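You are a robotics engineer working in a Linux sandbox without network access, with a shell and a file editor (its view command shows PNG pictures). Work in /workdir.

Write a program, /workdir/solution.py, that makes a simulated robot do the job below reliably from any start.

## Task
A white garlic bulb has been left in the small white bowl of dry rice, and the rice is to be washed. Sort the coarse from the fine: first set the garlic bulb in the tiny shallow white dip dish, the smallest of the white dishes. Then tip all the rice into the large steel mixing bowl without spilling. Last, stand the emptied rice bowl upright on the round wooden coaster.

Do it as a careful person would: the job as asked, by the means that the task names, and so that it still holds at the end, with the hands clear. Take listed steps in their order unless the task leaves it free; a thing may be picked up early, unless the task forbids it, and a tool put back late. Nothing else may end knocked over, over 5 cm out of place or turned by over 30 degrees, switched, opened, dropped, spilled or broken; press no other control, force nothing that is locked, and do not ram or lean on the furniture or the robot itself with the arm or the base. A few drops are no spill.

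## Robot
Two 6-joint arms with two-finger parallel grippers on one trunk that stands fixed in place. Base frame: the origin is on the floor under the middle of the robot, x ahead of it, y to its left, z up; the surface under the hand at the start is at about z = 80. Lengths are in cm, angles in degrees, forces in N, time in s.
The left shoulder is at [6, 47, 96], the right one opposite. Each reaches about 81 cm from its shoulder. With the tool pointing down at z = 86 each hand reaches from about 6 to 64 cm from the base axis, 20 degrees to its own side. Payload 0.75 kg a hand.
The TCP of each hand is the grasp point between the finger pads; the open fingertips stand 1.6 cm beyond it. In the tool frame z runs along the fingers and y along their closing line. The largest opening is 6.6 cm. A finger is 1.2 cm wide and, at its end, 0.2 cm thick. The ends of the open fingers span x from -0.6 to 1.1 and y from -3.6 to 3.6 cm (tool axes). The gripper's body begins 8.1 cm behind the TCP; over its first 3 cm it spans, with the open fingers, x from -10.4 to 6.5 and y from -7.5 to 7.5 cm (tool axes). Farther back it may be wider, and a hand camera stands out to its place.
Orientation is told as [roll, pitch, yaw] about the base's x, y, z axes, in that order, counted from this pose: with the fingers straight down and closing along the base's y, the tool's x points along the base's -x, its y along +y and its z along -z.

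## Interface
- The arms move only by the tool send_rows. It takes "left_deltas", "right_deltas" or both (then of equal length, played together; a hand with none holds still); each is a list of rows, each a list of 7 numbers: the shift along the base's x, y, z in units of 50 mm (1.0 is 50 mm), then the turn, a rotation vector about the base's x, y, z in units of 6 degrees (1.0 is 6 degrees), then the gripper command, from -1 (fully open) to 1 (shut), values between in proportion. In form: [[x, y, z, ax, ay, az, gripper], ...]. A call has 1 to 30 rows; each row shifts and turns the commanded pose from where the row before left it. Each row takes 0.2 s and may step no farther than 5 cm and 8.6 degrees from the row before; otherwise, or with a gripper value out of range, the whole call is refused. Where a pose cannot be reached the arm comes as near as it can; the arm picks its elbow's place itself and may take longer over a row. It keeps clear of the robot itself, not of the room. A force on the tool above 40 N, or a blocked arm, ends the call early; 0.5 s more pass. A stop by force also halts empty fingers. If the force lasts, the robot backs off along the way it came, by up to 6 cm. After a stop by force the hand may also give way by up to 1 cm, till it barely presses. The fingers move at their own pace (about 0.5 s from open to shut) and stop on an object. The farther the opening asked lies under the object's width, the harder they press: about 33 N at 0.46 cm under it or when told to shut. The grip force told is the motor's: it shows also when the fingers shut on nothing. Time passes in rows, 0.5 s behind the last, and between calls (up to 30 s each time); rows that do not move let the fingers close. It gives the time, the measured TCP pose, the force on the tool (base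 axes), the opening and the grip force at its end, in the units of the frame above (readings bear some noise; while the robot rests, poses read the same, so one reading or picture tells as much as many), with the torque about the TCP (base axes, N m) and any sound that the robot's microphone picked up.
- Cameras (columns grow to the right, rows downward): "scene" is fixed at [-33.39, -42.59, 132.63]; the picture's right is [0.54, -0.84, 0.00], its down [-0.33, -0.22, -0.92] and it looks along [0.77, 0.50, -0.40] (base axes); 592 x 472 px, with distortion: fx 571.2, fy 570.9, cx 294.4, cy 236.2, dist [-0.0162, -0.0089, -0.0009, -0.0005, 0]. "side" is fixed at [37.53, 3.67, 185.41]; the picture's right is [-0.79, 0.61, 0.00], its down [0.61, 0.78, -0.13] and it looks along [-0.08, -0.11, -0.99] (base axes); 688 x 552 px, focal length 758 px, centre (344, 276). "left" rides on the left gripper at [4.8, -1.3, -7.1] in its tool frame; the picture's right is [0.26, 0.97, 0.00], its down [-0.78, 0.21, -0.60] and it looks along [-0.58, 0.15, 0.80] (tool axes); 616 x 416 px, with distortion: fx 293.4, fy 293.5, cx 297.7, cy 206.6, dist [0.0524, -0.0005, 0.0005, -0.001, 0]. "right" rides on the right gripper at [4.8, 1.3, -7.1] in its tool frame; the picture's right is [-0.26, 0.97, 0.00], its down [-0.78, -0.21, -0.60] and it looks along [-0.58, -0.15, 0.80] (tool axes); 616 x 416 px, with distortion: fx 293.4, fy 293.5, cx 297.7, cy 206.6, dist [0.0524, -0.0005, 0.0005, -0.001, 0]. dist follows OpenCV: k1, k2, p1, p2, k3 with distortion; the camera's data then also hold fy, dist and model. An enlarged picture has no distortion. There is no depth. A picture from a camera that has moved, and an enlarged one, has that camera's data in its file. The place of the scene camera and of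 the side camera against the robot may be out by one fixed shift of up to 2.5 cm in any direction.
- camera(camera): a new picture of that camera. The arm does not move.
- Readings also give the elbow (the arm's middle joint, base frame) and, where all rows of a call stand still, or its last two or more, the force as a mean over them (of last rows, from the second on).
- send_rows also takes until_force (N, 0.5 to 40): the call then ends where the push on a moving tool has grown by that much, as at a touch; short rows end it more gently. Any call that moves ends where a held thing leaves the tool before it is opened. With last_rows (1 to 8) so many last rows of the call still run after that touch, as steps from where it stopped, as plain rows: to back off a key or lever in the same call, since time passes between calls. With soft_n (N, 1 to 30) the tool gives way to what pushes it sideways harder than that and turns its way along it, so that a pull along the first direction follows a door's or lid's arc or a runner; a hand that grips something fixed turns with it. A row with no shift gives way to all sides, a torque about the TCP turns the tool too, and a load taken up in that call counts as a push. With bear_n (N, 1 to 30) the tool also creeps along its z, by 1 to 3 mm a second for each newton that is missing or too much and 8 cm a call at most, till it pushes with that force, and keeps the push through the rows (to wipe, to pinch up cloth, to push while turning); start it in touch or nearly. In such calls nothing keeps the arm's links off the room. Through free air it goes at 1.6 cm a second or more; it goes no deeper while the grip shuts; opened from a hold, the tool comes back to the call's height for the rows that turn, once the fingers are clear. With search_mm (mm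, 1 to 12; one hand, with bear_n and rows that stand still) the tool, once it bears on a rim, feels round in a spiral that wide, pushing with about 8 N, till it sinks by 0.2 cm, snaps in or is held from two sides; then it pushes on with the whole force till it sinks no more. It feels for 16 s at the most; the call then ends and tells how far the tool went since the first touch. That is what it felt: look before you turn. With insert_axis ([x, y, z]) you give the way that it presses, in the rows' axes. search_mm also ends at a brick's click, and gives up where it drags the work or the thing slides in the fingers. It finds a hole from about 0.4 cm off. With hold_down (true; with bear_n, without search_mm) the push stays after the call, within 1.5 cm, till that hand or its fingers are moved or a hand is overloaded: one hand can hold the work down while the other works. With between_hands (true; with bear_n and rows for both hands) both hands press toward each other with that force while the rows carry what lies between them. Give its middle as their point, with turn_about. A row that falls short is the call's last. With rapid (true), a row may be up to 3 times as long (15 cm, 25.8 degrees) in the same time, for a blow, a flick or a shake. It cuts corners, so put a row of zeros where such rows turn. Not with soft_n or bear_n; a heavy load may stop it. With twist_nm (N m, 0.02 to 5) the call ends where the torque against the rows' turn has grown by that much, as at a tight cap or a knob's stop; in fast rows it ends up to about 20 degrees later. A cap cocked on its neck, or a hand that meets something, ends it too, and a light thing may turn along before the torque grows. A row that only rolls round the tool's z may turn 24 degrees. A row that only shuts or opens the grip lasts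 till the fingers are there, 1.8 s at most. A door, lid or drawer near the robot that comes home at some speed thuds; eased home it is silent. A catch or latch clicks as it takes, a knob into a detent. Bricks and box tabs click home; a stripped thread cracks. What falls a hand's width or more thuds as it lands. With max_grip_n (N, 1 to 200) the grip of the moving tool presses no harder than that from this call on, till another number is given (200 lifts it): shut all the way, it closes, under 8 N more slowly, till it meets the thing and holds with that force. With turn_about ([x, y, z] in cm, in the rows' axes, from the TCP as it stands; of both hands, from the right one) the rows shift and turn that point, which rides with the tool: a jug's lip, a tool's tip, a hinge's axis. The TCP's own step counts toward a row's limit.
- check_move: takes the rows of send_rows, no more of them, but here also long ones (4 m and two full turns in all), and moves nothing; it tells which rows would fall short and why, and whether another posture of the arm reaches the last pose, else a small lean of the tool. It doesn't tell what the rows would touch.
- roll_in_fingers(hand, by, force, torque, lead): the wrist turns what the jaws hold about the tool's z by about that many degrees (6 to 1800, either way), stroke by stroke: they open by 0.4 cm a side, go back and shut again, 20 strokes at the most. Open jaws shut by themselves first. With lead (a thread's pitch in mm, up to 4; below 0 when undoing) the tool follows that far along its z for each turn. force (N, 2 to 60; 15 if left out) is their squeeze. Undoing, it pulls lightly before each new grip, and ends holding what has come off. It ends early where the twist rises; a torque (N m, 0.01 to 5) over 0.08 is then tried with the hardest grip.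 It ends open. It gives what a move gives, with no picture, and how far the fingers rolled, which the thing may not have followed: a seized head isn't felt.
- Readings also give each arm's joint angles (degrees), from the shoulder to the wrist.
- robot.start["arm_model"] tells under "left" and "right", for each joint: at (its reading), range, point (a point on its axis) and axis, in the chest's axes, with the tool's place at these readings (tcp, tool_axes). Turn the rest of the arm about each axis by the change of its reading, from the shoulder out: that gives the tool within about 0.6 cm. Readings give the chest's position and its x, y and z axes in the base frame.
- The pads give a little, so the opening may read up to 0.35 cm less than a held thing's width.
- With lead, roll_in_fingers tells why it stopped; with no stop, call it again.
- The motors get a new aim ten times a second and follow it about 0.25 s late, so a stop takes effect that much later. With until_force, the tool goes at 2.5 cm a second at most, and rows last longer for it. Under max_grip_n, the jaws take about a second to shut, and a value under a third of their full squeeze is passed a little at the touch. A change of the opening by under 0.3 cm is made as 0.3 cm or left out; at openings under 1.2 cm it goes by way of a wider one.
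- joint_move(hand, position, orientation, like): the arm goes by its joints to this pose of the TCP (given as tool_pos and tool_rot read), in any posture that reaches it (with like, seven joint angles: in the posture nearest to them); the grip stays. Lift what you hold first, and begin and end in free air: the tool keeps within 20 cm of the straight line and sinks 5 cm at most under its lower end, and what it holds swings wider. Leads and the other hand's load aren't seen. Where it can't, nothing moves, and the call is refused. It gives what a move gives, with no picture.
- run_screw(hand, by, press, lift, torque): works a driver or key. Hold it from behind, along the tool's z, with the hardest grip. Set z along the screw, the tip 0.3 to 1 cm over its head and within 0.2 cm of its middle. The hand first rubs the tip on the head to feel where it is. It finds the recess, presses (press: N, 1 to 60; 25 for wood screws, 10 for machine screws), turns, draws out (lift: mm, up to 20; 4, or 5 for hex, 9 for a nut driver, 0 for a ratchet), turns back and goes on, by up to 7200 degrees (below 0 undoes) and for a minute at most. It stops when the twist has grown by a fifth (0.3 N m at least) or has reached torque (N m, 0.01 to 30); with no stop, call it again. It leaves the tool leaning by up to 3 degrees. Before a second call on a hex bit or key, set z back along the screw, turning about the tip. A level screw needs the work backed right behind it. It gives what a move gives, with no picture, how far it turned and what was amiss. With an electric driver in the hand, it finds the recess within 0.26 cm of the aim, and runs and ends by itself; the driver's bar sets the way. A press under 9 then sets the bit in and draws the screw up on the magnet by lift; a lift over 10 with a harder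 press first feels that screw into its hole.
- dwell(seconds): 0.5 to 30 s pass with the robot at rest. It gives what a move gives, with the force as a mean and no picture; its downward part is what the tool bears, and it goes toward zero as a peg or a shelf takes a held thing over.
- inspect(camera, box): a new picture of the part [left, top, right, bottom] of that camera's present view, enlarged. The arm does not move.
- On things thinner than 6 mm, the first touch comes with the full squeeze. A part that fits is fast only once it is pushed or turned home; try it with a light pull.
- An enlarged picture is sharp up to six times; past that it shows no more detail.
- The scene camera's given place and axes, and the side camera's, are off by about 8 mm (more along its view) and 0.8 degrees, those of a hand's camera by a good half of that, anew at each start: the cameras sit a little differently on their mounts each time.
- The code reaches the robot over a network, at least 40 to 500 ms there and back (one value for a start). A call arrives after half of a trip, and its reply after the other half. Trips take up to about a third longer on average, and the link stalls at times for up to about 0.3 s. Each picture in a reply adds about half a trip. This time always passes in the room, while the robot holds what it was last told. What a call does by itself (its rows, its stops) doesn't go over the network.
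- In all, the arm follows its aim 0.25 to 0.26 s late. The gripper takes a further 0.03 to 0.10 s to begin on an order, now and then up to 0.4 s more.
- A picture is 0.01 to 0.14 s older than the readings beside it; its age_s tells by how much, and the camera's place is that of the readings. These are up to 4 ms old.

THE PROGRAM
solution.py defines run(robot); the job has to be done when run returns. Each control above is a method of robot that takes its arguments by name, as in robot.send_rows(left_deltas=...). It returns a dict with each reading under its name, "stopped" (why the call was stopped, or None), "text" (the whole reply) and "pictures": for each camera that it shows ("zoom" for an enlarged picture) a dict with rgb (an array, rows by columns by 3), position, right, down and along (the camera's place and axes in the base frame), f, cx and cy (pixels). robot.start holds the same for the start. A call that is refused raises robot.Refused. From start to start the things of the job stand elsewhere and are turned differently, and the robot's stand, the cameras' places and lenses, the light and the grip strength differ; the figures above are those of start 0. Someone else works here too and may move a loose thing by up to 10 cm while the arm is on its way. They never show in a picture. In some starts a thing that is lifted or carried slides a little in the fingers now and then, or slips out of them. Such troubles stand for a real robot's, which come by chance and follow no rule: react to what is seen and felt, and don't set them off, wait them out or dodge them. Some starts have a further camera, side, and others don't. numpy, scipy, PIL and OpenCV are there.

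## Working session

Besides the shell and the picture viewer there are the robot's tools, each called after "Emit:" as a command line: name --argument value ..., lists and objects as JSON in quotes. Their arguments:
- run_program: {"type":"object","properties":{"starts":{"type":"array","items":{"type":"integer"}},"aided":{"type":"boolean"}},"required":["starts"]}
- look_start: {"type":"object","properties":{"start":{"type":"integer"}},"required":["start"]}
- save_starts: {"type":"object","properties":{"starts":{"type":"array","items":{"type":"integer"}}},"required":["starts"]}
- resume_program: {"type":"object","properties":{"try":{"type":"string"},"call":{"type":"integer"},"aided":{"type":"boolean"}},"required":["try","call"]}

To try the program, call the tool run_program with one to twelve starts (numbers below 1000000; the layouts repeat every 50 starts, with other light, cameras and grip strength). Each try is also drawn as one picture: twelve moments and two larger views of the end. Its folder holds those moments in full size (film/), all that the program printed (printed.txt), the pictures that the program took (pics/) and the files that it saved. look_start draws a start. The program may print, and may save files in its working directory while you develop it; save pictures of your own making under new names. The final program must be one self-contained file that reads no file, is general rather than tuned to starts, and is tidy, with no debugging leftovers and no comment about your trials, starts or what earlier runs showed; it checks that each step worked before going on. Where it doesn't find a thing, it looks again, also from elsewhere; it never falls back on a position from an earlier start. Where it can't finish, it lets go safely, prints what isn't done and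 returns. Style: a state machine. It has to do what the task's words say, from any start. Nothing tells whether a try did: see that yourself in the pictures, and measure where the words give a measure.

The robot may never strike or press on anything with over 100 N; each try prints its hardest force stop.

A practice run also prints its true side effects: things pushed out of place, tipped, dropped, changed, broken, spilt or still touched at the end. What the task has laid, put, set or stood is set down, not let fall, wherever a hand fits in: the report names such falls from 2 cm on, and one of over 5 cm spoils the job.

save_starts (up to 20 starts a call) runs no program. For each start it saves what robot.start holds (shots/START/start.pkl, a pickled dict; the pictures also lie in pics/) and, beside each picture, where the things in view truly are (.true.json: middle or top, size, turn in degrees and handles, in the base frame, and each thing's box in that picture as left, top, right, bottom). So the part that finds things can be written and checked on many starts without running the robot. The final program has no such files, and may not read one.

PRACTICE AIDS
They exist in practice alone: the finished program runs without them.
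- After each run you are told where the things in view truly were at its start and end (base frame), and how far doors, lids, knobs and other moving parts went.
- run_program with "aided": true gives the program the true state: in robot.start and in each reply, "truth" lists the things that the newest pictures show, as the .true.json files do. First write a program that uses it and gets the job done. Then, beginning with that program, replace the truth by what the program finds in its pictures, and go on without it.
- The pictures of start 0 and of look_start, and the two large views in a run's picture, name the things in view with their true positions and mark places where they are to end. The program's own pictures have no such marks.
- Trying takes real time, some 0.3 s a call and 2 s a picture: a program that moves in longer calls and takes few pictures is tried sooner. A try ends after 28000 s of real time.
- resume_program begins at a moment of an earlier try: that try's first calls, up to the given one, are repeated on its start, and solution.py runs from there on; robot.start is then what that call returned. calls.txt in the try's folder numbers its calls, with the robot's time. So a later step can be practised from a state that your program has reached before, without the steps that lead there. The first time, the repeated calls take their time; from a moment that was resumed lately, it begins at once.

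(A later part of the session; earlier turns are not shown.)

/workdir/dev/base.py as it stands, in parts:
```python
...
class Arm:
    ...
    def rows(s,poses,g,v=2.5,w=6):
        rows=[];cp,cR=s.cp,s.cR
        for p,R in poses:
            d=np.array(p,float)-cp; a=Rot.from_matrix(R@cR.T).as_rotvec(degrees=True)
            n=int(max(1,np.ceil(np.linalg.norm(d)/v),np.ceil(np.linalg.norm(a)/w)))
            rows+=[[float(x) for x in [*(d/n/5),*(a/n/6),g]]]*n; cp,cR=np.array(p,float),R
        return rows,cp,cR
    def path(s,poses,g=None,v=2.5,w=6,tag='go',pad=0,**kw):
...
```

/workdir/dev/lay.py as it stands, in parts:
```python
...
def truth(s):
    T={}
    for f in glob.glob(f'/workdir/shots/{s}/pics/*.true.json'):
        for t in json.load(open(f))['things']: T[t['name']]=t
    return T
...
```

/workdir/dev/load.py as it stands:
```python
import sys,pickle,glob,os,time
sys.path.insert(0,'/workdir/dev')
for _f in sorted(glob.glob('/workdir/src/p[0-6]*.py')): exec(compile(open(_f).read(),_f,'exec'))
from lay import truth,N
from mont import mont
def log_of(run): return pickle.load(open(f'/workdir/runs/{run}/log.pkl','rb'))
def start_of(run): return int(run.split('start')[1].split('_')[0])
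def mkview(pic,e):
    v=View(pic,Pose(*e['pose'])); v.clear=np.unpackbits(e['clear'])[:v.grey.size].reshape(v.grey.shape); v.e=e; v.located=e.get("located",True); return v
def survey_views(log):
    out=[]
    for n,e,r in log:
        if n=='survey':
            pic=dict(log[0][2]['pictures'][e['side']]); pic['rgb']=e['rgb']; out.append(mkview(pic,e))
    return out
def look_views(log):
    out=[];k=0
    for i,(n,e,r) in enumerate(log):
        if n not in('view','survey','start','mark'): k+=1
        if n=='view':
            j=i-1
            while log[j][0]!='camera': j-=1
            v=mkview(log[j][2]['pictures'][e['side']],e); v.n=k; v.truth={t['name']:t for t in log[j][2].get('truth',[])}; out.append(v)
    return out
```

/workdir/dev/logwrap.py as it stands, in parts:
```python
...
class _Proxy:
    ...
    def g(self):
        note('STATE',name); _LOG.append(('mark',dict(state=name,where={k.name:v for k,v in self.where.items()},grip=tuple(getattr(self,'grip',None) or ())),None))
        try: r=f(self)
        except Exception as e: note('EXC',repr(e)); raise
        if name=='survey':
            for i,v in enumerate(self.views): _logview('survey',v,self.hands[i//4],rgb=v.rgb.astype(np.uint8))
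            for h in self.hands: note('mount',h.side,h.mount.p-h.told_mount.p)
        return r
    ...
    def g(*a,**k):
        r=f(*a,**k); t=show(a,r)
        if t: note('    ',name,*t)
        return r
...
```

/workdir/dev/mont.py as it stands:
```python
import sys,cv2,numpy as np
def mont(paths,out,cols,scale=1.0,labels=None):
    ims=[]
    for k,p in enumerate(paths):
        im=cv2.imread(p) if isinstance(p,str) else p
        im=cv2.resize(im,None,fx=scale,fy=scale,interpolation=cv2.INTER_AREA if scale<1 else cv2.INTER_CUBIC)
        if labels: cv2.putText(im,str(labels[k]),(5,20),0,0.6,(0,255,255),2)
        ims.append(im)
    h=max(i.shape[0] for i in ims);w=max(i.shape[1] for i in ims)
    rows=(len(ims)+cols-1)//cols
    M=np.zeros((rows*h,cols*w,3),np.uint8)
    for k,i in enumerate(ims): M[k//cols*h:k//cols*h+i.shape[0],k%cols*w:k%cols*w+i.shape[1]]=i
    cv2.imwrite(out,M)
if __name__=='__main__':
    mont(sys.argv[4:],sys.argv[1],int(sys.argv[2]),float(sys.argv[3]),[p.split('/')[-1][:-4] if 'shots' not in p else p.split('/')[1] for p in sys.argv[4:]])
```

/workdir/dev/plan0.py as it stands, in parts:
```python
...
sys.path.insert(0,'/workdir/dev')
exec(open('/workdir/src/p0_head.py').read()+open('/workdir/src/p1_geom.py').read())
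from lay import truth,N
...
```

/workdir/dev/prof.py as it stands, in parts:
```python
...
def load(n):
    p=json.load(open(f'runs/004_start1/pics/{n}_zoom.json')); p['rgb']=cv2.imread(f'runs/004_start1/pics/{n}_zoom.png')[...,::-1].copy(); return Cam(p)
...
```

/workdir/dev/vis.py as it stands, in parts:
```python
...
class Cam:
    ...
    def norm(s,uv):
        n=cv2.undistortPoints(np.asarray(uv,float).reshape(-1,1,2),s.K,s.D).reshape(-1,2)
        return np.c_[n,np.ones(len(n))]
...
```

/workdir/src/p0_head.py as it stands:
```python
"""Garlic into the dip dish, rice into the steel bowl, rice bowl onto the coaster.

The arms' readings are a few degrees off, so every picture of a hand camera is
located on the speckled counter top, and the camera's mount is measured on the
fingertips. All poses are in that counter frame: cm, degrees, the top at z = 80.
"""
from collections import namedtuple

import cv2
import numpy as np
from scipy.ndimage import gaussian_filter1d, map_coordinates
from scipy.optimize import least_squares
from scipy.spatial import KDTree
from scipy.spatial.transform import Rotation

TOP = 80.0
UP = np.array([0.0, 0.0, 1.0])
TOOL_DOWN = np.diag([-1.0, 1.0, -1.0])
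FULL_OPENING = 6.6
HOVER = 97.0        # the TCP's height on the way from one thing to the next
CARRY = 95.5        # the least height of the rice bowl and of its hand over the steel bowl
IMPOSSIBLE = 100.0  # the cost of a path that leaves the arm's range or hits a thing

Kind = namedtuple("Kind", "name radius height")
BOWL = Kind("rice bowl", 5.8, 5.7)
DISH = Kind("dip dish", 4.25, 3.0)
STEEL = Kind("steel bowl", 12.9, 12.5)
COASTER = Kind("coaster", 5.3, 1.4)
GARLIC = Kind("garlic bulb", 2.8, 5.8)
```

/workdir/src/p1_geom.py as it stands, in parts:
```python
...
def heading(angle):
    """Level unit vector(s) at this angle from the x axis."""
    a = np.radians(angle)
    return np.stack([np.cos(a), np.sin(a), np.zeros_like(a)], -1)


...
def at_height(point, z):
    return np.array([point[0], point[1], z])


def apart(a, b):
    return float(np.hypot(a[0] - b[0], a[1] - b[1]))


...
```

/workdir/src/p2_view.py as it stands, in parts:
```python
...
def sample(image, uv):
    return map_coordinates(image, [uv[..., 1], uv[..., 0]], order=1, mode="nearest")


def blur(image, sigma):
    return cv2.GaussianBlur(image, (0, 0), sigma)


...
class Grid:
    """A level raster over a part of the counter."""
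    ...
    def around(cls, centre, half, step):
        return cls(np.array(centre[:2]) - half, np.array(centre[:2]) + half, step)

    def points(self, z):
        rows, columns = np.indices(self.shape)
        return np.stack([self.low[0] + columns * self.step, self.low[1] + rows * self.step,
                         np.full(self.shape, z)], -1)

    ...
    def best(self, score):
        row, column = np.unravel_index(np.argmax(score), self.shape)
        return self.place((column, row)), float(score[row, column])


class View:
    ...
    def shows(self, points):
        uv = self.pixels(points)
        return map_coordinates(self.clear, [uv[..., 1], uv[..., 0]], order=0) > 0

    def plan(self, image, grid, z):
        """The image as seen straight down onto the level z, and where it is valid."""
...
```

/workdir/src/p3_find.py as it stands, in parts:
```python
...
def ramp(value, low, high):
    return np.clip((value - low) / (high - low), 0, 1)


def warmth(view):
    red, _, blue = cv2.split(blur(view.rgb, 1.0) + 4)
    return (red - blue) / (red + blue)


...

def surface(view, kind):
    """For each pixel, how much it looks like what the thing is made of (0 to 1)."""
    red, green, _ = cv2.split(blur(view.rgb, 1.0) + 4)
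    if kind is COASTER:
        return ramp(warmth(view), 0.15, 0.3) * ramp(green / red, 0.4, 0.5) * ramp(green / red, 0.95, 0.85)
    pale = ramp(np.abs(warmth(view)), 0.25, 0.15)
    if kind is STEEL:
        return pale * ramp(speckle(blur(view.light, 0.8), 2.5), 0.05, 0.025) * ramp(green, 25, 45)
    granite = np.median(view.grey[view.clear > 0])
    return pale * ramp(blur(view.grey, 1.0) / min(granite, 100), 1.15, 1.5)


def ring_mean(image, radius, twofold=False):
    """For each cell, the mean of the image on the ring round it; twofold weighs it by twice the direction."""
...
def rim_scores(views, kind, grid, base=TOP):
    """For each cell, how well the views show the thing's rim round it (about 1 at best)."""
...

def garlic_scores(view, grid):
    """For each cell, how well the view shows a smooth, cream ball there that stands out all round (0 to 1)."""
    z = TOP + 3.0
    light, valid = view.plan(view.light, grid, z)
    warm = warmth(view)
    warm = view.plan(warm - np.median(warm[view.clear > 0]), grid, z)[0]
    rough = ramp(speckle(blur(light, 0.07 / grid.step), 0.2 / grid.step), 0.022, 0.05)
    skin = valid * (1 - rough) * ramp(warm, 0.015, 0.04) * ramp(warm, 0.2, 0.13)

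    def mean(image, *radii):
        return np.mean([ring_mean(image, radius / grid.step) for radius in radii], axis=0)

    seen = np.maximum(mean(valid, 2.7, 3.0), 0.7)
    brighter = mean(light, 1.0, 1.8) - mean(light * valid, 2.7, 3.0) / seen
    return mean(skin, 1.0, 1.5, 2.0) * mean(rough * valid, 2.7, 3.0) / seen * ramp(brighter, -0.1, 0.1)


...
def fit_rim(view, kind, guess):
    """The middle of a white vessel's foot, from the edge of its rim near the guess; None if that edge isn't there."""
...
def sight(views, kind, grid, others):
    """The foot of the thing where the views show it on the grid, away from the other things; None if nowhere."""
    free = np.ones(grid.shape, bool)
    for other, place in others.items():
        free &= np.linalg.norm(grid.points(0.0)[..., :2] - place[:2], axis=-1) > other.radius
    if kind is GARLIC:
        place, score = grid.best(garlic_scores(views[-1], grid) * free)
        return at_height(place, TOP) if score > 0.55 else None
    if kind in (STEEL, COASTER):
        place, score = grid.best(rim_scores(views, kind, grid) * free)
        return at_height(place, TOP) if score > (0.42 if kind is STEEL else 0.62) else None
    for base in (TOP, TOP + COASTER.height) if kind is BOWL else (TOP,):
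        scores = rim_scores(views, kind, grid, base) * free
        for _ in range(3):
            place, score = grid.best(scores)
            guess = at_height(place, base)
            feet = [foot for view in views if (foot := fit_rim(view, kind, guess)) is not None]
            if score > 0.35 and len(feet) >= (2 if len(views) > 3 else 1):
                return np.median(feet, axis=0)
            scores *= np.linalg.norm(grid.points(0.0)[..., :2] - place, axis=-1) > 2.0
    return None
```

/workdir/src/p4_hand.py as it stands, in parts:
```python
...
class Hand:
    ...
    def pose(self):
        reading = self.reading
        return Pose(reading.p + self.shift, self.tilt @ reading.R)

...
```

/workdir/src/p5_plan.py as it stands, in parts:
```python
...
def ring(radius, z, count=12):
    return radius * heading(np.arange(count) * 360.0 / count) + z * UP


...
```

```bash
cd /workdir/dev && cat lay.py | head -20 && cat > ds.py <<'EOF'
from load import *
NAMES={'garlic bulb':GARLIC,'small rice bowl':BOWL,'dip dish':DISH,'steel mixing bowl':STEEL,'round wooden coaster':COASTER}
def dataset(run):
    """look views with the last known truth (in the counter frame) and state"""
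    log=log_of(run); last={}; out=[]; k=0; state=None; fit=None; first={}
    for i,(n,e,r) in enumerate(log):
        if n not in('view','survey','start','mark'): k+=1
        if r and 'truth' in r:
            for t in r['truth']:
                if t['name'] in NAMES: last[NAMES[t['name']]]=t; first.setdefault(NAMES[t['name']],t)
        if n=='mark':
            state=e['state']
            if fit is None and len(e['where'])>=4:
                ks=[q for q in (BOWL,DISH,COASTER,STEEL) if q in first]
                A=np.array([first[q]['centre'][:2] for q in ks]); B=np.array([e['where'][q.name][:2] for q in ks]); w=np.array([1,1,.4,.4])[:len(ks)]
                def tr(x,P): c,s=np.cos(x[2]),np.sin(x[2]); return (P-[40,-10])@np.array([[c,s],[-s,c]])*(1+x[3])+[40,-10]+x[:2]
                x=least_squares(lambda x:((tr(x,A)-B)*w[:,None]).ravel(),np.zeros(4)).x; fit=lambda P,x=x:tr(x,np.array(P[:2]))
        if n=='view' and fit is not None:
            j=i-1
            while log[j][0]!='camera': j-=1
            v=mkview(log[j][2]['pictures'][e['side']],e); v.n=k; v.state=state; v.run=run
            v.at={q:np.r_[fit(t['centre']),t['foot_top_z'][0]] for q,t in last.items()}; v.tilts={q:t.get('tilt',0) for q,t in last.items()}
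            out.append(v)
    return out
def runs(first='009'): return [os.path.basename(p) for p in sorted(glob.glob('/workdir/runs/*')) if os.path.basename(p)>=first and os.path.exists(p+'/log.pkl')]
def shown(v,kind,foot,pad=0):
    P=foot+ring(kind.radius+pad,kind.height,36); return v.shows(P).mean()
def elev(v,p): d=v.pose.p-p; return np.degrees(np.arctan2(d[2],np.hypot(*d[:2])))
EOF
cat > t_ds.py <<'EOF'
from ds import *
kind=globals()[sys.argv[1]]; rows=[]
for run in runs(sys.argv[2] if len(sys.argv)>2 else '009'):
    for v in dataset(run):
        if not v.located or kind not in v.at: continue
        foot=v.at[kind].copy()
        if foot[2]>82 or v.tilts[kind]>8: continue
        foot[2]=TOP if foot[2]<80.7 else 81.4
        sh=shown(v,kind,foot); el=elev(v,foot+UP*kind.height)
        if sh<.35 or el<25: continue
        grid=Grid.around(foot,17+kind.radius,0.2)
        sc=rim_scores([v],kind,grid,foot[2]); d=np.linalg.norm(grid.points(0.)[...,:2]-foot[:2],axis=-1)
        p,s=grid.best(np.where(d<1.5,sc,-1)); p2,s2=grid.best(np.where(d>2.5,sc,-1))
        r=sight([v],kind,grid,{STEEL:v.at[STEEL]} if kind is not STEEL else {})
        err=None if r is None else apart(r,foot)
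        rows.append((run,v.n,v.state,sh,el,np.linalg.norm(v.pose.p-foot),s,s2,err))
pickle.dump(rows,open(f'/tmp/ds_{sys.argv[1]}.pkl','wb'))
for lo,hi in ((.35,.6),(.6,.85),(.85,1.01)):
  for a,b in ((25,40),(40,55),(55,91)):
    R=[r for r in rows if lo<=r[3]<hi and a<=r[4]<b]
    if R: print(f'shown {lo}-{hi} elev {a}-{b}: n={len(R)} ok={sum(r[8] is not None and r[8]<1 for r in R)} wrong={sum(r[8] is not None and r[8]>=1 for r in R)} score pct',np.round(np.percentile([r[6] for r in R],[0,10,50]),2),'rival',np.round(np.percentile([r[7] for r in R],[50,90,100]),2))
print([ (r[0][:3]+'_'+r[0][9:],r[1],round(r[3],1),round(r[4]),round(r[6],2),round(r[7],2),r[8] and round(r[8],1)) for r in rows if r[3]>.85 and r[4]>45 and (r[8] is None or r[8]>1)])
EOF
time (python3 t_ds.py DISH 010 & python3 t_ds.py STEEL 010 > /tmp/o2.txt; wait; cat /tmp/o2.txt)
```

```text
import json,glob,numpy as np
def truth(s):
    T={}
    for f in glob.glob(f'/workdir/shots/{s}/pics/*.true.json'):
        for t in json.load(open(f))['things']: T[t['name']]=t
    return T
N=dict(bowl='small rice bowl',dish='dip dish',steel='steel mixing bowl',coaster='round wooden coaster',garlic='garlic bulb')
if __name__=='__main__':
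  for s in range(50):
    T=truth(s); R=np.array([6,-47]);L=np.array([6,47])
    print(s,*[f"{k[0]}({T[n]['centre'][0]:.0f},{T[n]['centre'][1]:.0f}) R{np.hypot(*(T[n]['centre'][:2]-R)):.0f}/L{np.hypot(*(T[n]['centre'][:2]-L)):.0f}" if n in T else k+'?' for k,n in N.items() if k!='garlic'],T[N['garlic']]['foot_top_z'],T[N['garlic']]['yaw'])
shown 0.35-0.6 elev 25-40: n=11 ok=6 wrong=0 score pct [0.26 0.4  0.46] rival [0.45 0.54 0.57]
shown 0.35-0.6 elev 40-55: n=33 ok=17 wrong=0 score pct [0.39 0.54 0.66] rival [0.48 0.52 0.54]
shown 0.35-0.6 elev 55-91: n=54 ok=46 wrong=0 score pct [0.38 0.53 0.64] rival [0.51 0.55 0.6 ]
shown 0.6-0.85 elev 25-40: n=7 ok=5 wrong=0 score pct [0.24 0.36 0.56] rival [0.46 0.55 0.55]
shown 0.6-0.85 elev 40-55: n=10 ok=8 wrong=0 score pct [0.43 0.46 0.59] rival [0.47 0.55 0.61]
shown 0.6-0.85 elev 55-91: n=2 ok=2 wrong=0 score pct [0.61 0.63 0.71] rival [0.5  0.53 0.53]
shown 0.85-1.01 elev 25-40: n=8 ok=2 wrong=0 score pct [0.24 0.28 0.51] rival [0.45 0.51 0.54]
shown 0.85-1.01 elev 40-55: n=29 ok=24 wrong=0 score pct [0.3  0.35 0.62] rival [0.48 0.59 0.6 ]
shown 0.85-1.01 elev 55-91: n=80 ok=78 wrong=0 score pct [0.45 0.52 0.63] rival [0.52 0.63 0.72]
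[('015_6', 90, np.float64(1.0), 64, 0.46, 0.61, None), ('015_6', 137, np.float64(1.0), 64, 0.45, 0.65, None)]
shown 0.35-0.6 elev 25-40: n=49 ok=4 wrong=45 score pct [0.44 0.5  0.56] rival [0.44 0.47 0.48]
shown 0.35-0.6 elev 55-91: n=5 ok=4 wrong=1 score pct [0.61 0.63 0.67] rival [0.41 0.42 0.42]
shown 0.6-0.85 elev 25-40: n=11 ok=5 wrong=5 score pct [0.41 0.45 0.54] rival [0.45 0.46 0.47]
shown 0.6-0.85 elev 40-55: n=18 ok=13 wrong=5 score pct [0.43 0.48 0.59] rival [0.37 0.45 0.5 ]
shown 0.6-0.85 elev 55-91: n=9 ok=7 wrong=2 score pct [0.67 0.67 0.69] rival [0.4  0.41 0.42]
shown 0.85-1.01 elev 25-40: n=1 ok=0 wrong=0 score pct [0.36 0.36 0.36] rival [0.38 0.38 0.38]
shown 0.85-1.01 elev 40-55: n=1 ok=1 wrong=0 score pct [0.7 0.7 0.7] rival [0.4 0.4 0.4]
[]
real	0m16.877s
user	0m25.970s
sys	0m1.081s
```

```bash
cd /workdir/dev && cat > t_pl.py <<'EOF'
from ds import *
import random
random.seed(int(sys.argv[2]) if len(sys.argv)>2 else 0)
kind=globals()[sys.argv[1]]; ims=[];lab=[]
for run in runs('010'):
    for v in dataset(run):
        if not v.located or kind not in v.at: continue
        foot=v.at[kind].copy(); foot[2]=TOP
        sh=shown(v,kind,foot); el=elev(v,foot+UP*kind.height)
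        if sh<.6 or el<25: continue
        grid=Grid.around(foot,kind.radius*1.35,kind.radius/110)
        pl,va=v.plan(v.rgb,grid,TOP+kind.height); im=(pl*(0.4+0.6*va[...,None])).astype(np.uint8)[...,::-1].copy()
        for a in range(0,360,15):
            c=((foot+heading(float(a))*kind.radius)[:2]-grid.low)/grid.step; cv2.circle(im,tuple(int(round(q)) for q in c),1,(0,0,255),-1)
        ims.append(cv2.resize(im,(297,297)));lab.append(f'{run[:3]}_{run[9:]} {v.n} {el:.0f}')
idx=random.sample(range(len(ims)),min(15,len(ims)))
mont([ims[i] for i in idx],'/tmp/m.png',5,1.0,[lab[i] for i in idx])
EOF
python3 t_pl.py STEEL
```

```text
(no output)
```

View /tmp/m.png

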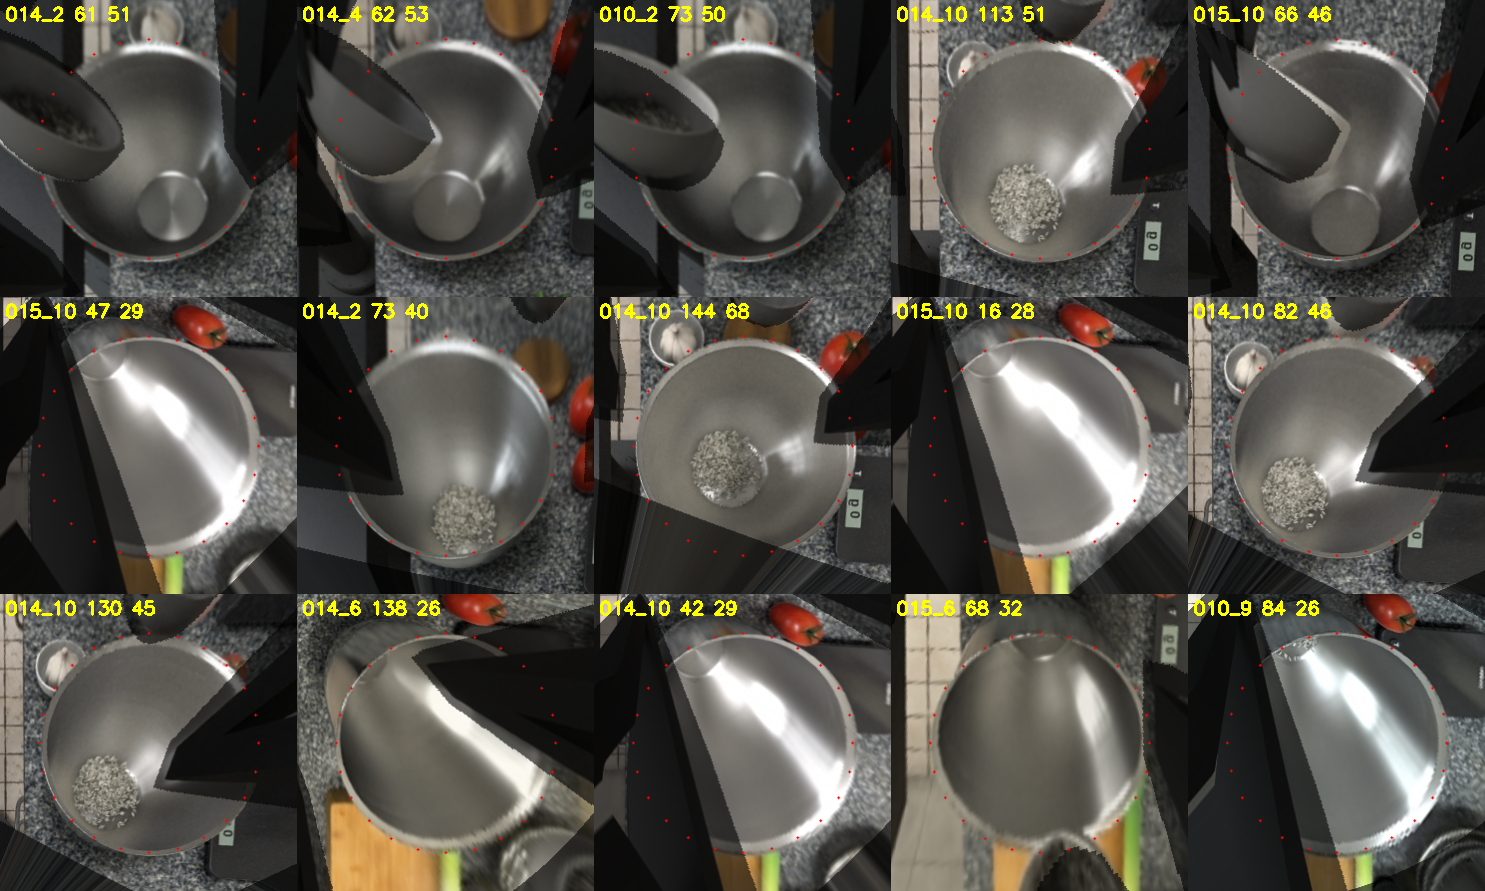

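```bash
cd /workdir/dev && cat > t_prof.py <<'EOF'
from ds import *
P={k:[] for k in (STEEL,DISH,BOWL,COASTER)}
for run in runs('010'):
    for v in dataset(run):
      for kind in P:
        if not v.located or kind not in v.at or v.at[kind][2]>82: continue
        foot=v.at[kind].copy(); foot[2]=TOP if foot[2]<80.7 else 81.4
        sh=shown(v,kind,foot); el=elev(v,foot+UP*kind.height)
        if sh<.5 or el<30: continue
        grid=Grid.around(foot,kind.radius+4,0.2)
        l,va=v.plan(v.light,grid,foot[2]+kind.height)
        dy,dx=np.gradient(blur(l,0.8)); g=(dx+1j*dy)/np.sqrt(dx*dx+dy*dy+0.02**2)
        th=np.radians(np.arange(0,360,3.)); rr=kind.radius+np.arange(-2,1.61,.2)
        uv=((foot[:2]+rr[:,None,None]*np.stack([np.cos(th),np.sin(th)],-1))-grid.low)/grid.step
        G=(sample(g.real,uv)+1j*sample(g.imag,uv))*np.exp(-1j*th); W=sample(va.astype(float),uv)
        P[kind].append(((G.real*W).sum(1)/W.sum(1),((G**2).real*W).sum(1)/W.sum(1)))
np.set_printoptions(linewidth=200,precision=2,suppress=True)
print(np.arange(-2,1.61,.2))
for k,p in P.items():
    p=np.array(p); print(k.name,len(p)); print(' signed',np.nanmean(p[:,0],0)); print('    std',np.nanstd(p[:,0],0)); print(' 2fold ',np.nanmean(p[:,1],0))
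EOF
python3 t_prof.py 2>&1 | grep -v Warn
```

```text
[-2.  -1.8 -1.6 -1.4 -1.2 -1.  -0.8 -0.6 -0.4 -0.2 -0.   0.2  0.4  0.6  0.8  1.   1.2  1.4  1.6]
steel bowl 33
 signed [-0.03  0.02  0.14  0.32  0.44  0.49  0.42  0.19  0.   -0.16 -0.35 -0.48 -0.42 -0.28 -0.14 -0.04  0.03  0.08  0.1 ]
    std [0.19 0.23 0.24 0.17 0.15 0.18 0.27 0.23 0.3  0.3  0.18 0.12 0.16 0.12 0.11 0.09 0.09 0.1  0.11]
 2fold  [ 0.17  0.22  0.28  0.38  0.46  0.46  0.43  0.5   0.64  0.61  0.5   0.45  0.34  0.17  0.04 -0.01 -0.02 -0.    0.01]
dip dish 170
 signed [-0.43 -0.42 -0.4  -0.42 -0.38 -0.23  0.15  0.59  0.48 -0.24 -0.8  -0.72 -0.21  0.12  0.22  0.2   0.16  0.15  0.15]
    std [0.28 0.31 0.31 0.25 0.22 0.27 0.27 0.23 0.34 0.33 0.19 0.16 0.24 0.23 0.21 0.19 0.17 0.15 0.16]
 2fold  [0.25 0.28 0.34 0.35 0.34 0.32 0.3  0.5  0.55 0.46 0.72 0.52 0.13 0.08 0.07 0.07 0.04 0.04 0.05]
rice bowl 212
 signed [ 0.18  0.21  0.28  0.38  0.46  0.53  0.63  0.68  0.13 -0.57 -0.82 -0.75 -0.29 -0.01  0.05  0.06  0.05  0.02 -0.  ]
    std [0.19 0.19 0.24 0.28 0.29 0.29 0.27 0.24 0.3  0.27 0.17 0.14 0.25 0.26 0.24 0.19 0.16 0.15 0.13]
 2fold  [0.18 0.18 0.2  0.25 0.29 0.35 0.46 0.54 0.43 0.74 0.82 0.54 0.15 0.09 0.08 0.05 0.05 0.05 0.03]
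coaster 269
 signed [-0.   -0.06 -0.1  -0.14 -0.18 -0.21 -0.22 -0.29 -0.39 -0.47 -0.46 -0.27  0.01  0.17  0.18  0.13  0.08  0.04  0.03]
    std [0.18 0.16 0.16 0.16 0.17 0.18 0.19 0.25 0.31 0.3  0.21 0.16 0.18 0.2  0.16 0.14 0.14 0.12 0.15]
 2fold  [ 0.03  0.05  0.05  0.06  0.07  0.08  0.08  0.19  0.43  0.47  0.37  0.22  0.14  0.13  0.09  0.05  0.04  0.01 -0.  ]
```

```bash
cd /workdir/dev && cat > t_new.py <<'EOF'
from ds import *
def ring_dir(image,radius):
    size=int(radius)+2; y,x=np.mgrid[-size:size+1,-size:size+1]
    ring=np.clip(1.5-np.abs(np.hypot(x,y)-radius),0,1); ring/=ring.sum(); a=np.arctan2(y,x)
    return sum(cv2.filter2D(p.astype(np.float32),-1,ring*w,borderType=cv2.BORDER_CONSTANT) for p,w in((image.real,np.cos(a)),(image.imag,np.sin(a))))
RAD={STEEL:(13.1,11.9),DISH:(4.3,3.7),BOWL:(5.8,5.15),COASTER:(5.3,None)}
def feats(view,kind,grid,base):
    z=base+kind.height; ro,ri=RAD[kind]; s=grid.step
    stuff=surface(view,kind)
    shade,valid=view.plan(stuff if kind is COASTER else view.light,grid,z)
    stuff=view.plan(stuff,grid,z)[0]
    dy,dx=np.gradient(blur(shade,0.8)); g=(dx+1j*dy)/np.sqrt(dx*dx+dy*dy+0.02**2)*valid
    share=ring_mean(valid,ro/s); gap=(1.6 if kind is STEEL else 0.6)/s; r=kind.radius/s
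    fall=-ring_dir(g,ro/s); rise=ring_dir(g,ri/s) if ri else fall*0
    two=ring_mean(g*g,r-.5,True)
    ins=ring_mean(stuff*valid,r-gap)/np.maximum(ring_mean(valid,r-gap),.2); out=ring_mean(stuff*valid,r+2*gap)/np.maximum(ring_mean(valid,r+2*gap),.2)
    return np.array([fall,rise,two,share*ins,-share*out]),share
W={'old':[0,0,.6,.5,.3],'ridge':[.5,.5,0,0,0],'r2':[.4,.35,.25,0,0],'r2in':[.35,.3,.2,.2,0],'all':[.35,.25,.2,.25,.1],'fall':[.6,0,.2,.25,.1]}
for name in sys.argv[1:]:
    kind=globals()[name]; res={k:[] for k in W}
    for run in runs('010'):
        for v in dataset(run):
            if not v.located or kind not in v.at: continue
            foot=v.at[kind].copy()
            if foot[2]>82 or v.tilts[kind]>8: continue
            if kind is COASTER and apart(v.at[BOWL],foot)<6 and v.at[BOWL][2]<83: continue
            foot[2]=TOP if foot[2]<80.7 else 81.4
            sh=shown(v,kind,foot); el=elev(v,foot+UP*kind.height)
            if sh<.45 or el<30: continue
            grid=Grid.around(foot,17+kind.radius,0.2); F,share=feats(v,kind,grid,foot[2]); d=np.linalg.norm(grid.points(0.)[...,:2]-foot[:2],axis=-1)
            for k,w in W.items():
                sc=share*np.tensordot(w,F,1)/(share**2+.08)
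                p,s=grid.best(np.where(d<1.5,sc,-1)); p2,s2=grid.best(np.where(d>2.5,sc,-1)); res[k].append((s,s2,apart(p,foot)))
    print(name,len(res['old']))
    for k,r in res.items():
        r=np.array(r); print(f'  {k:6}true',np.round(np.percentile(r[:,0],[0,5,50]),2),'rival',np.round(np.percentile(r[:,1],[50,95,100]),2),'wins',np.round((r[:,0]>r[:,1]).mean(),2),'err',np.round(np.percentile(r[:,2],[50,95]),2))
EOF
(python3 t_new.py STEEL DISH > /tmp/o1.txt & python3 t_new.py BOWL COASTER >/tmp/o2.txt; wait); cat /tmp/o1.txt /tmp/o2.txt
```

```text
STEEL 33
  old   true [0.37 0.44 0.64] rival [0.4  0.45 0.5 ] wins 0.97 err [0.56 1.32]
  ridge true [0.39 0.41 0.54] rival [0.23 0.27 0.28] wins 1.0 err [0.33 0.69]
  r2    true [0.34 0.45 0.54] rival [0.22 0.28 0.29] wins 1.0 err [0.32 0.57]
  r2in  true [0.31 0.46 0.58] rival [0.22 0.27 0.29] wins 1.0 err [0.35 0.59]
  all   true [0.26 0.44 0.57] rival [0.22 0.27 0.3 ] wins 1.0 err [0.35 0.59]
  fall  true [0.26 0.47 0.58] rival [0.3  0.36 0.4 ] wins 0.97 err [0.45 0.69]
DISH 192
  old   true [0.24 0.43 0.62] rival [0.5  0.62 0.72] wins 0.79 err [0.26 0.59]
  ridge true [0.05 0.45 0.62] rival [0.31 0.37 0.42] wins 0.98 err [0.15 0.34]
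  r2    true [0.07 0.45 0.65] rival [0.29 0.36 0.39] wins 0.98 err [0.15 0.32]
  r2in  true [0.19 0.46 0.66] rival [0.36 0.42 0.45] wins 0.98 err [0.15 0.33]
  all   true [0.21 0.44 0.64] rival [0.36 0.41 0.43] wins 0.98 err [0.15 0.33]
  fall  true [0.28 0.45 0.65] rival [0.51 0.63 0.7 ] wins 0.81 err [0.11 0.28]
BOWL 224
  old   true [0.5  0.7  0.82] rival [0.35 0.45 0.49] wins 1.0 err [0.13 0.64]
  ridge true [0.46 0.56 0.72] rival [0.27 0.33 0.38] wins 1.0 err [0.18 0.4 ]
  r2    true [0.52 0.59 0.72] rival [0.24 0.28 0.33] wins 1.0 err [0.13 0.4 ]
  r2in  true [0.51 0.64 0.77] rival [0.26 0.32 0.35] wins 1.0 err [0.15 0.4 ]
  all   true [0.49 0.63 0.77] rival [0.25 0.31 0.35] wins 1.0 err [0.15 0.4 ]
  fall  true [0.51 0.63 0.77] rival [0.37 0.45 0.51] wins 1.0 err [0.14 0.4 ]
COASTER 249
  old   true [0.   0.32 0.86] rival [0.37 0.48 0.5 ] wins 0.92 err [0.45 0.98]
  ridge true [0.   0.17 0.41] rival [0.18 0.24 0.28] wins 0.91 err [0.44 0.92]
  r2    true [0.   0.2  0.51] rival [0.23 0.29 0.36] wins 0.91 err [0.44 0.97]
  r2in  true [0.   0.24 0.6 ] rival [0.26 0.31 0.36] wins 0.92 err [0.45 0.95]
  all   true [0.   0.25 0.64] rival [0.27 0.33 0.38] wins 0.92 err [0.45 0.94]
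  fall  true [0.   0.34 0.84] rival [0.35 0.44 0.51] wins 0.92 err [0.45 0.95]
```

```bash
cd /workdir && python3 - <<'EOF'
import re
p='src/p0_head.py'; s=open(p).read()
s=s[:s.index('Kind = namedtuple')]+'''# A round thing: its outer radius, its height and the width of the bright lip along its rim.
Kind = namedtuple("Kind", "name radius height lip")
BOWL = Kind("rice bowl", 5.8, 5.7, 0.65)
DISH = Kind("dip dish", 4.25, 3.0, 0.55)
STEEL = Kind("steel bowl", 13.1, 12.5, 1.2)
COASTER = Kind("coaster", 5.3, 1.4, None)
GARLIC = Kind("garlic bulb", 2.8, 5.8, None)

'''
open(p,'w').write(s)
p='src/p3_find.py'; s=open(p).read()
a=s.index('def surface'); b=s.index('def garlic_scores')
s=s[:a]+'''def wood(view):
    """For each pixel, how much it has the colour of wood (0 to 1)."""
    red, green, _ = cv2.split(blur(view.rgb, 1.0) + 4)
    return ramp(warmth(view), 0.15, 0.3) * ramp(green / red, 0.4, 0.5) * ramp(green / red, 0.95, 0.85)


def ring_mean(image, radius, order=0):
    """For each cell, the image's mean on the ring round it, turned back by so many times the outward direction."""
    size = int(radius) + 2
    y, x = np.mgrid[-size:size + 1, -size:size + 1]
    ring = np.clip(1.5 - np.abs(np.hypot(x, y) - radius), 0, 1)
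    kernel = ring / ring.sum() * np.exp(1j * order * np.arctan2(y, x))
    return sum(cv2.filter2D(part(image).astype(np.float32), -1, part(kernel), borderType=cv2.BORDER_CONSTANT)
               for part in ((np.real, np.imag) if order else (np.real,)))


def rim_scores(views, kind, grid, base=TOP):
    """For each cell, how well the views show the thing's outline round it (about 0.7 at best)."""
    total, seen = np.zeros(grid.shape), np.zeros(grid.shape)
    radius = kind.radius / grid.step
    for view in views:
        if kind is COASTER:
            shade, valid = view.plan(wood(view), grid, base + kind.height / 2)
        else:
            shade, valid = view.plan(view.light, grid, base + kind.height)
        dy, dx = np.gradient(blur(shade, 0.8))
        slope = valid * (dx + 1j * dy) / np.sqrt(dx * dx + dy * dy + 0.02 ** 2)
        outline = 0.25 * ring_mean(slope ** 2, radius - 0.5, 2) - 0.4 * ring_mean(slope, radius, 1)
        if kind is COASTER:
            inside = ring_mean(shade * valid, 0.85 * radius) - ring_mean(shade * valid, 1.25 * radius)
        else:
            inside = ring_mean(slope, radius - kind.lip / grid.step, 1)
        share = ring_mean(valid, radius)
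        total += share * (outline + 0.35 * inside)
        seen += share * share
    return total / (seen + 0.08)


'''+s[b:]
a=s.index('    if kind in (STEEL, COASTER):\n        place, score')
s=s[:a]+'''    if kind in (STEEL, COASTER):
        place, score = grid.best(rim_scores(views, kind, grid) * free)
        return at_height(place, TOP) if score > (0.35 if kind is STEEL else 0.45) else None
    for base in (TOP, TOP + COASTER.height) if kind is BOWL else (TOP,):
        scores = rim_scores(views, kind, grid, base) * free
        for _ in range(3):
            place, score = grid.best(scores)
            guess = at_height(place, base)
            feet = [foot for view in views if (foot := fit_rim(view, kind, guess)) is not None]
            if score > 0.3 and len(feet) >= (2 if len(views) > 3 else 1):
                return np.median(feet, axis=0)
            scores *= np.linalg.norm(grid.points(0.0)[..., :2] - place, axis=-1) > 2.0
    return None
'''
open(p,'w').write(s)
EOF
cd dev; sed -i 's/^        if sh<.35 or el<25: continue/        if sh<.35 or el<25 or (kind is COASTER and apart(v.at[BOWL],foot)<8 and v.at[BOWL][2]<83): continue/' t_ds.py
sed -i 's/^print(\[ (r/print("err",np.round(np.percentile([r[8] for r in rows if r[8] is not None],[50,90,100]),2),[ (r/; s/round(r\[3\],1)/round(float(r[3]),1)/' t_ds.py
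(for k in DISH STEEL; do python3 t_ds.py $k 010; done > /tmp/o1.txt & for k in BOWL COASTER; do python3 t_ds.py $k 010; done >/tmp/o2.txt; wait); cat /tmp/o1.txt /tmp/o2.txt | cut -c1-400
```

```text
shown 0.35-0.6 elev 25-40: n=11 ok=7 wrong=0 score pct [0.2  0.42 0.5 ] rival [0.26 0.34 0.36]
shown 0.35-0.6 elev 40-55: n=33 ok=18 wrong=0 score pct [0.42 0.46 0.56] rival [0.27 0.3  0.34]
shown 0.35-0.6 elev 55-91: n=54 ok=53 wrong=0 score pct [0.38 0.49 0.59] rival [0.27 0.32 0.36]
shown 0.6-0.85 elev 25-40: n=7 ok=5 wrong=0 score pct [0.17 0.36 0.58] rival [0.28 0.29 0.29]
shown 0.6-0.85 elev 40-55: n=10 ok=10 wrong=0 score pct [0.47 0.51 0.61] rival [0.27 0.32 0.33]
shown 0.6-0.85 elev 55-91: n=2 ok=2 wrong=0 score pct [0.65 0.66 0.7 ] rival [0.28 0.29 0.29]
shown 0.85-1.01 elev 25-40: n=8 ok=2 wrong=0 score pct [0.07 0.12 0.44] rival [0.26 0.27 0.28]
shown 0.85-1.01 elev 40-55: n=29 ok=24 wrong=0 score pct [0.27 0.38 0.63] rival [0.26 0.3  0.34]
shown 0.85-1.01 elev 55-91: n=80 ok=80 wrong=0 score pct [0.58 0.64 0.7 ] rival [0.31 0.34 0.37]
err [0.06 0.15 0.24] []
shown 0.35-0.6 elev 25-40: n=52 ok=34 wrong=0 score pct [0.2  0.32 0.43] rival [0.2  0.22 0.23]
shown 0.35-0.6 elev 55-91: n=6 ok=6 wrong=0 score pct [0.56 0.56 0.58] rival [0.18 0.19 0.2 ]
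shown 0.6-0.85 elev 25-40: n=9 ok=7 wrong=0 score pct [0.19 0.25 0.5 ] rival [0.23 0.26 0.26]
shown 0.6-0.85 elev 40-55: n=19 ok=19 wrong=0 score pct [0.38 0.47 0.54] rival [0.24 0.27 0.29]
shown 0.6-0.85 elev 55-91: n=8 ok=8 wrong=0 score pct [0.5  0.5  0.51] rival [0.21 0.22 0.22]
shown 0.85-1.01 elev 25-40: n=1 ok=0 wrong=0 score pct [0.32 0.32 0.32] rival [0.2 0.2 0.2]
err [0.25 0.47 0.62] []
shown 0.35-0.6 elev 40-55: n=28 ok=20 wrong=4 score pct [0.46 0.52 0.59] rival [0.23 0.26 0.27]
shown 0.35-0.6 elev 55-91: n=61 ok=61 wrong=0 score pct [0.41 0.51 0.63] rival [0.21 0.24 0.28]
shown 0.6-0.85 elev 25-40: n=7 ok=6 wrong=1 score pct [0.55 0.58 0.67] rival [0.2  0.25 0.26]
shown 0.6-0.85 elev 40-55: n=21 ok=20 wrong=1 score pct [0.59 0.63 0.7 ] rival [0.23 0.3  0.31]
shown 0.6-0.85 elev 55-91: n=51 ok=51 wrong=0 score pct [0.59 0.7  0.73] rival [0.24 0.26 0.28]
shown 0.85-1.01 elev 25-40: n=26 ok=26 wrong=0 score pct [0.66 0.68 0.73] rival [0.24 0.28 0.31]
shown 0.85-1.01 elev 40-55: n=13 ok=13 wrong=0 score pct [0.63 0.65 0.69] rival [0.26 0.29 0.3 ]
shown 0.85-1.01 elev 55-91: n=62 ok=62 wrong=0 score pct [0.66 0.71 0.8 ] rival [0.25 0.28 0.33]
err [0.06 0.12 2.8 ] []
shown 0.35-0.6 elev 25-40: n=32 ok=13 wrong=15 score pct [0.41 0.45 0.56] rival [0.31 0.36 0.38]
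shown 0.35-0.6 elev 40-55: n=50 ok=42 wrong=8 score pct [0.5 0.6 0.7] rival [0.33 0.34 0.35]
shown 0.35-0.6 elev 55-91: n=7 ok=7 wrong=0 score pct [0.64 0.66 0.69] rival [0.25 0.25 0.25]
shown 0.6-0.85 elev 25-40: n=25 ok=8 wrong=16 score pct [0.44 0.54 0.68] rival [0.33 0.37 0.41]
shown 0.6-0.85 elev 40-55: n=105 ok=100 wrong=0 score pct [0.31 0.75 0.79] rival [0.34 0.38 0.41]
shown 0.6-0.85 elev 55-91: n=5 ok=5 wrong=0 score pct [0.81 0.81 0.82] rival [0.34 0.36 0.37]
shown 0.85-1.01 elev 25-40: n=25 ok=13 wrong=2 score pct [0.   0.   0.55] rival [0.2  0.33 0.36]
shown 0.85-1.01 elev 40-55: n=28 ok=19 wrong=0 score pct [0.   0.25 0.76] rival [0.27 0.38 0.43]
err [0.48 1.11 1.65] [('014_10', 73, 1.0, 47, 0.41, 0.36, None), ('014_10', 90, 1.0, 47, 0.38, 0.39, None), ('014_10', 107, 1.0, 47, 0.38, 0.37, None), ('014_10', 124, 1.0, 48, 0.38, 0.37, None), ('014_10', 141, 1.0, 47, 0.36, 0.37, None), ('014_10', 158, 1.0, 47, 0.41, 0.37, None)]
```

```bash
cd /workdir/dev && python3 -c "
import pickle
print([(r[0],r[1],r[2],round(float(r[3]),2),round(r[4]),round(r[8],1)) for r in pickle.load(open('/tmp/ds_BOWL.pkl','rb')) if r[8] and r[8]>.5])
print([(r[0],r[1],r[2],round(float(r[3]),2),round(r[4]),round(r[6],2)) for r in pickle.load(open('/tmp/ds_DISH.pkl','rb')) if r[8] is None and r[4]>40])
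"; python3 t_pl.py COASTER 1; python3 -c "
from lay import *
print(truth(3)['round wooden coaster']); print(truth(3)['steel mixing bowl'])"
```

```text
[('010_start2', 101, 'review', 0.53, 47, 1.6), ('014_start2', 90, 'review', 0.5, 46, 1.5), ('014_start4', 88, 'review', 0.42, 43, 1.7), ('015_start10', 97, 'take_garlic', 0.72, 31, 2.8), ('015_start10', 105, 'review', 0.64, 49, 1.5), ('015_start4', 88, 'review', 0.5, 42, 1.9)]
[('010_start9', 18, 'seek_garlic', 0.42, 54, 0.57), ('010_start9', 40, 'review', 0.42, 53, 0.58), ('010_start9', 56, 'pour', 0.58, 42, 0.48), ('011_start1', 50, 'take_garlic', 0.36, 53, 0.54), ('011_start1', 71, 'take_garlic', 0.39, 53, 0.51), ('012_start1', 21, 'take_garlic', 0.36, 52, 0.51), ('012_start9', 18, 'seek_garlic', 0.42, 54, 0.59), ('013_start9', 18, 'seek_garlic', 0.56, 54, 0.61), ('013_start9', 41, 'seek_garlic', 0.53, 55, 0.62), ('013_start9', 87, 'seek_garlic', 0.44, 54, 0.62), ('014_start10', 79, 'stand_bowl', 1.0, 42, 0.38), ('014_start10', 113, 'stand_bowl', 1.0, 42, 0.37), ('014_start10', 147, 'stand_bowl', 1.0, 41, 0.44), ('014_start10', 164, 'stand_bowl', 1.0, 42, 0.38), ('014_start5', 61, 'pour', 1.0, 43, 0.27), ('014_start9', 18, 'seek_garlic', 0.53, 54, 0.59), ('014_start9', 44, 'review', 0.53, 54, 0.58), ('015_start10', 35, 'put_garlic', 0.5, 54, 0.55), ('015_start6', 38, 'put_garlic', 0.53, 68, 0.57), ('015_start9', 18, 'seek_garlic', 0.53, 54, 0.59), ('015_start9', 47, 'review', 0.53, 54, 0.61)]
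{'name': 'round wooden coaster', 'centre': [47.0, -15.0, 80.7], 'size': [10.8, 10.8, 1.4], 'yaw': -90.0, 'tilt': 0, 'foot_top_z': [80.0, 81.4]}
{'name': 'steel mixing bowl', 'centre': [32.8, 5.4, 86.2], 'size': [26.0, 25.6, 12.5], 'yaw': -92.0, 'tilt': 0, 'foot_top_z': [80.0, 92.5], 'box': [-34, -17, -24, 7]}
```

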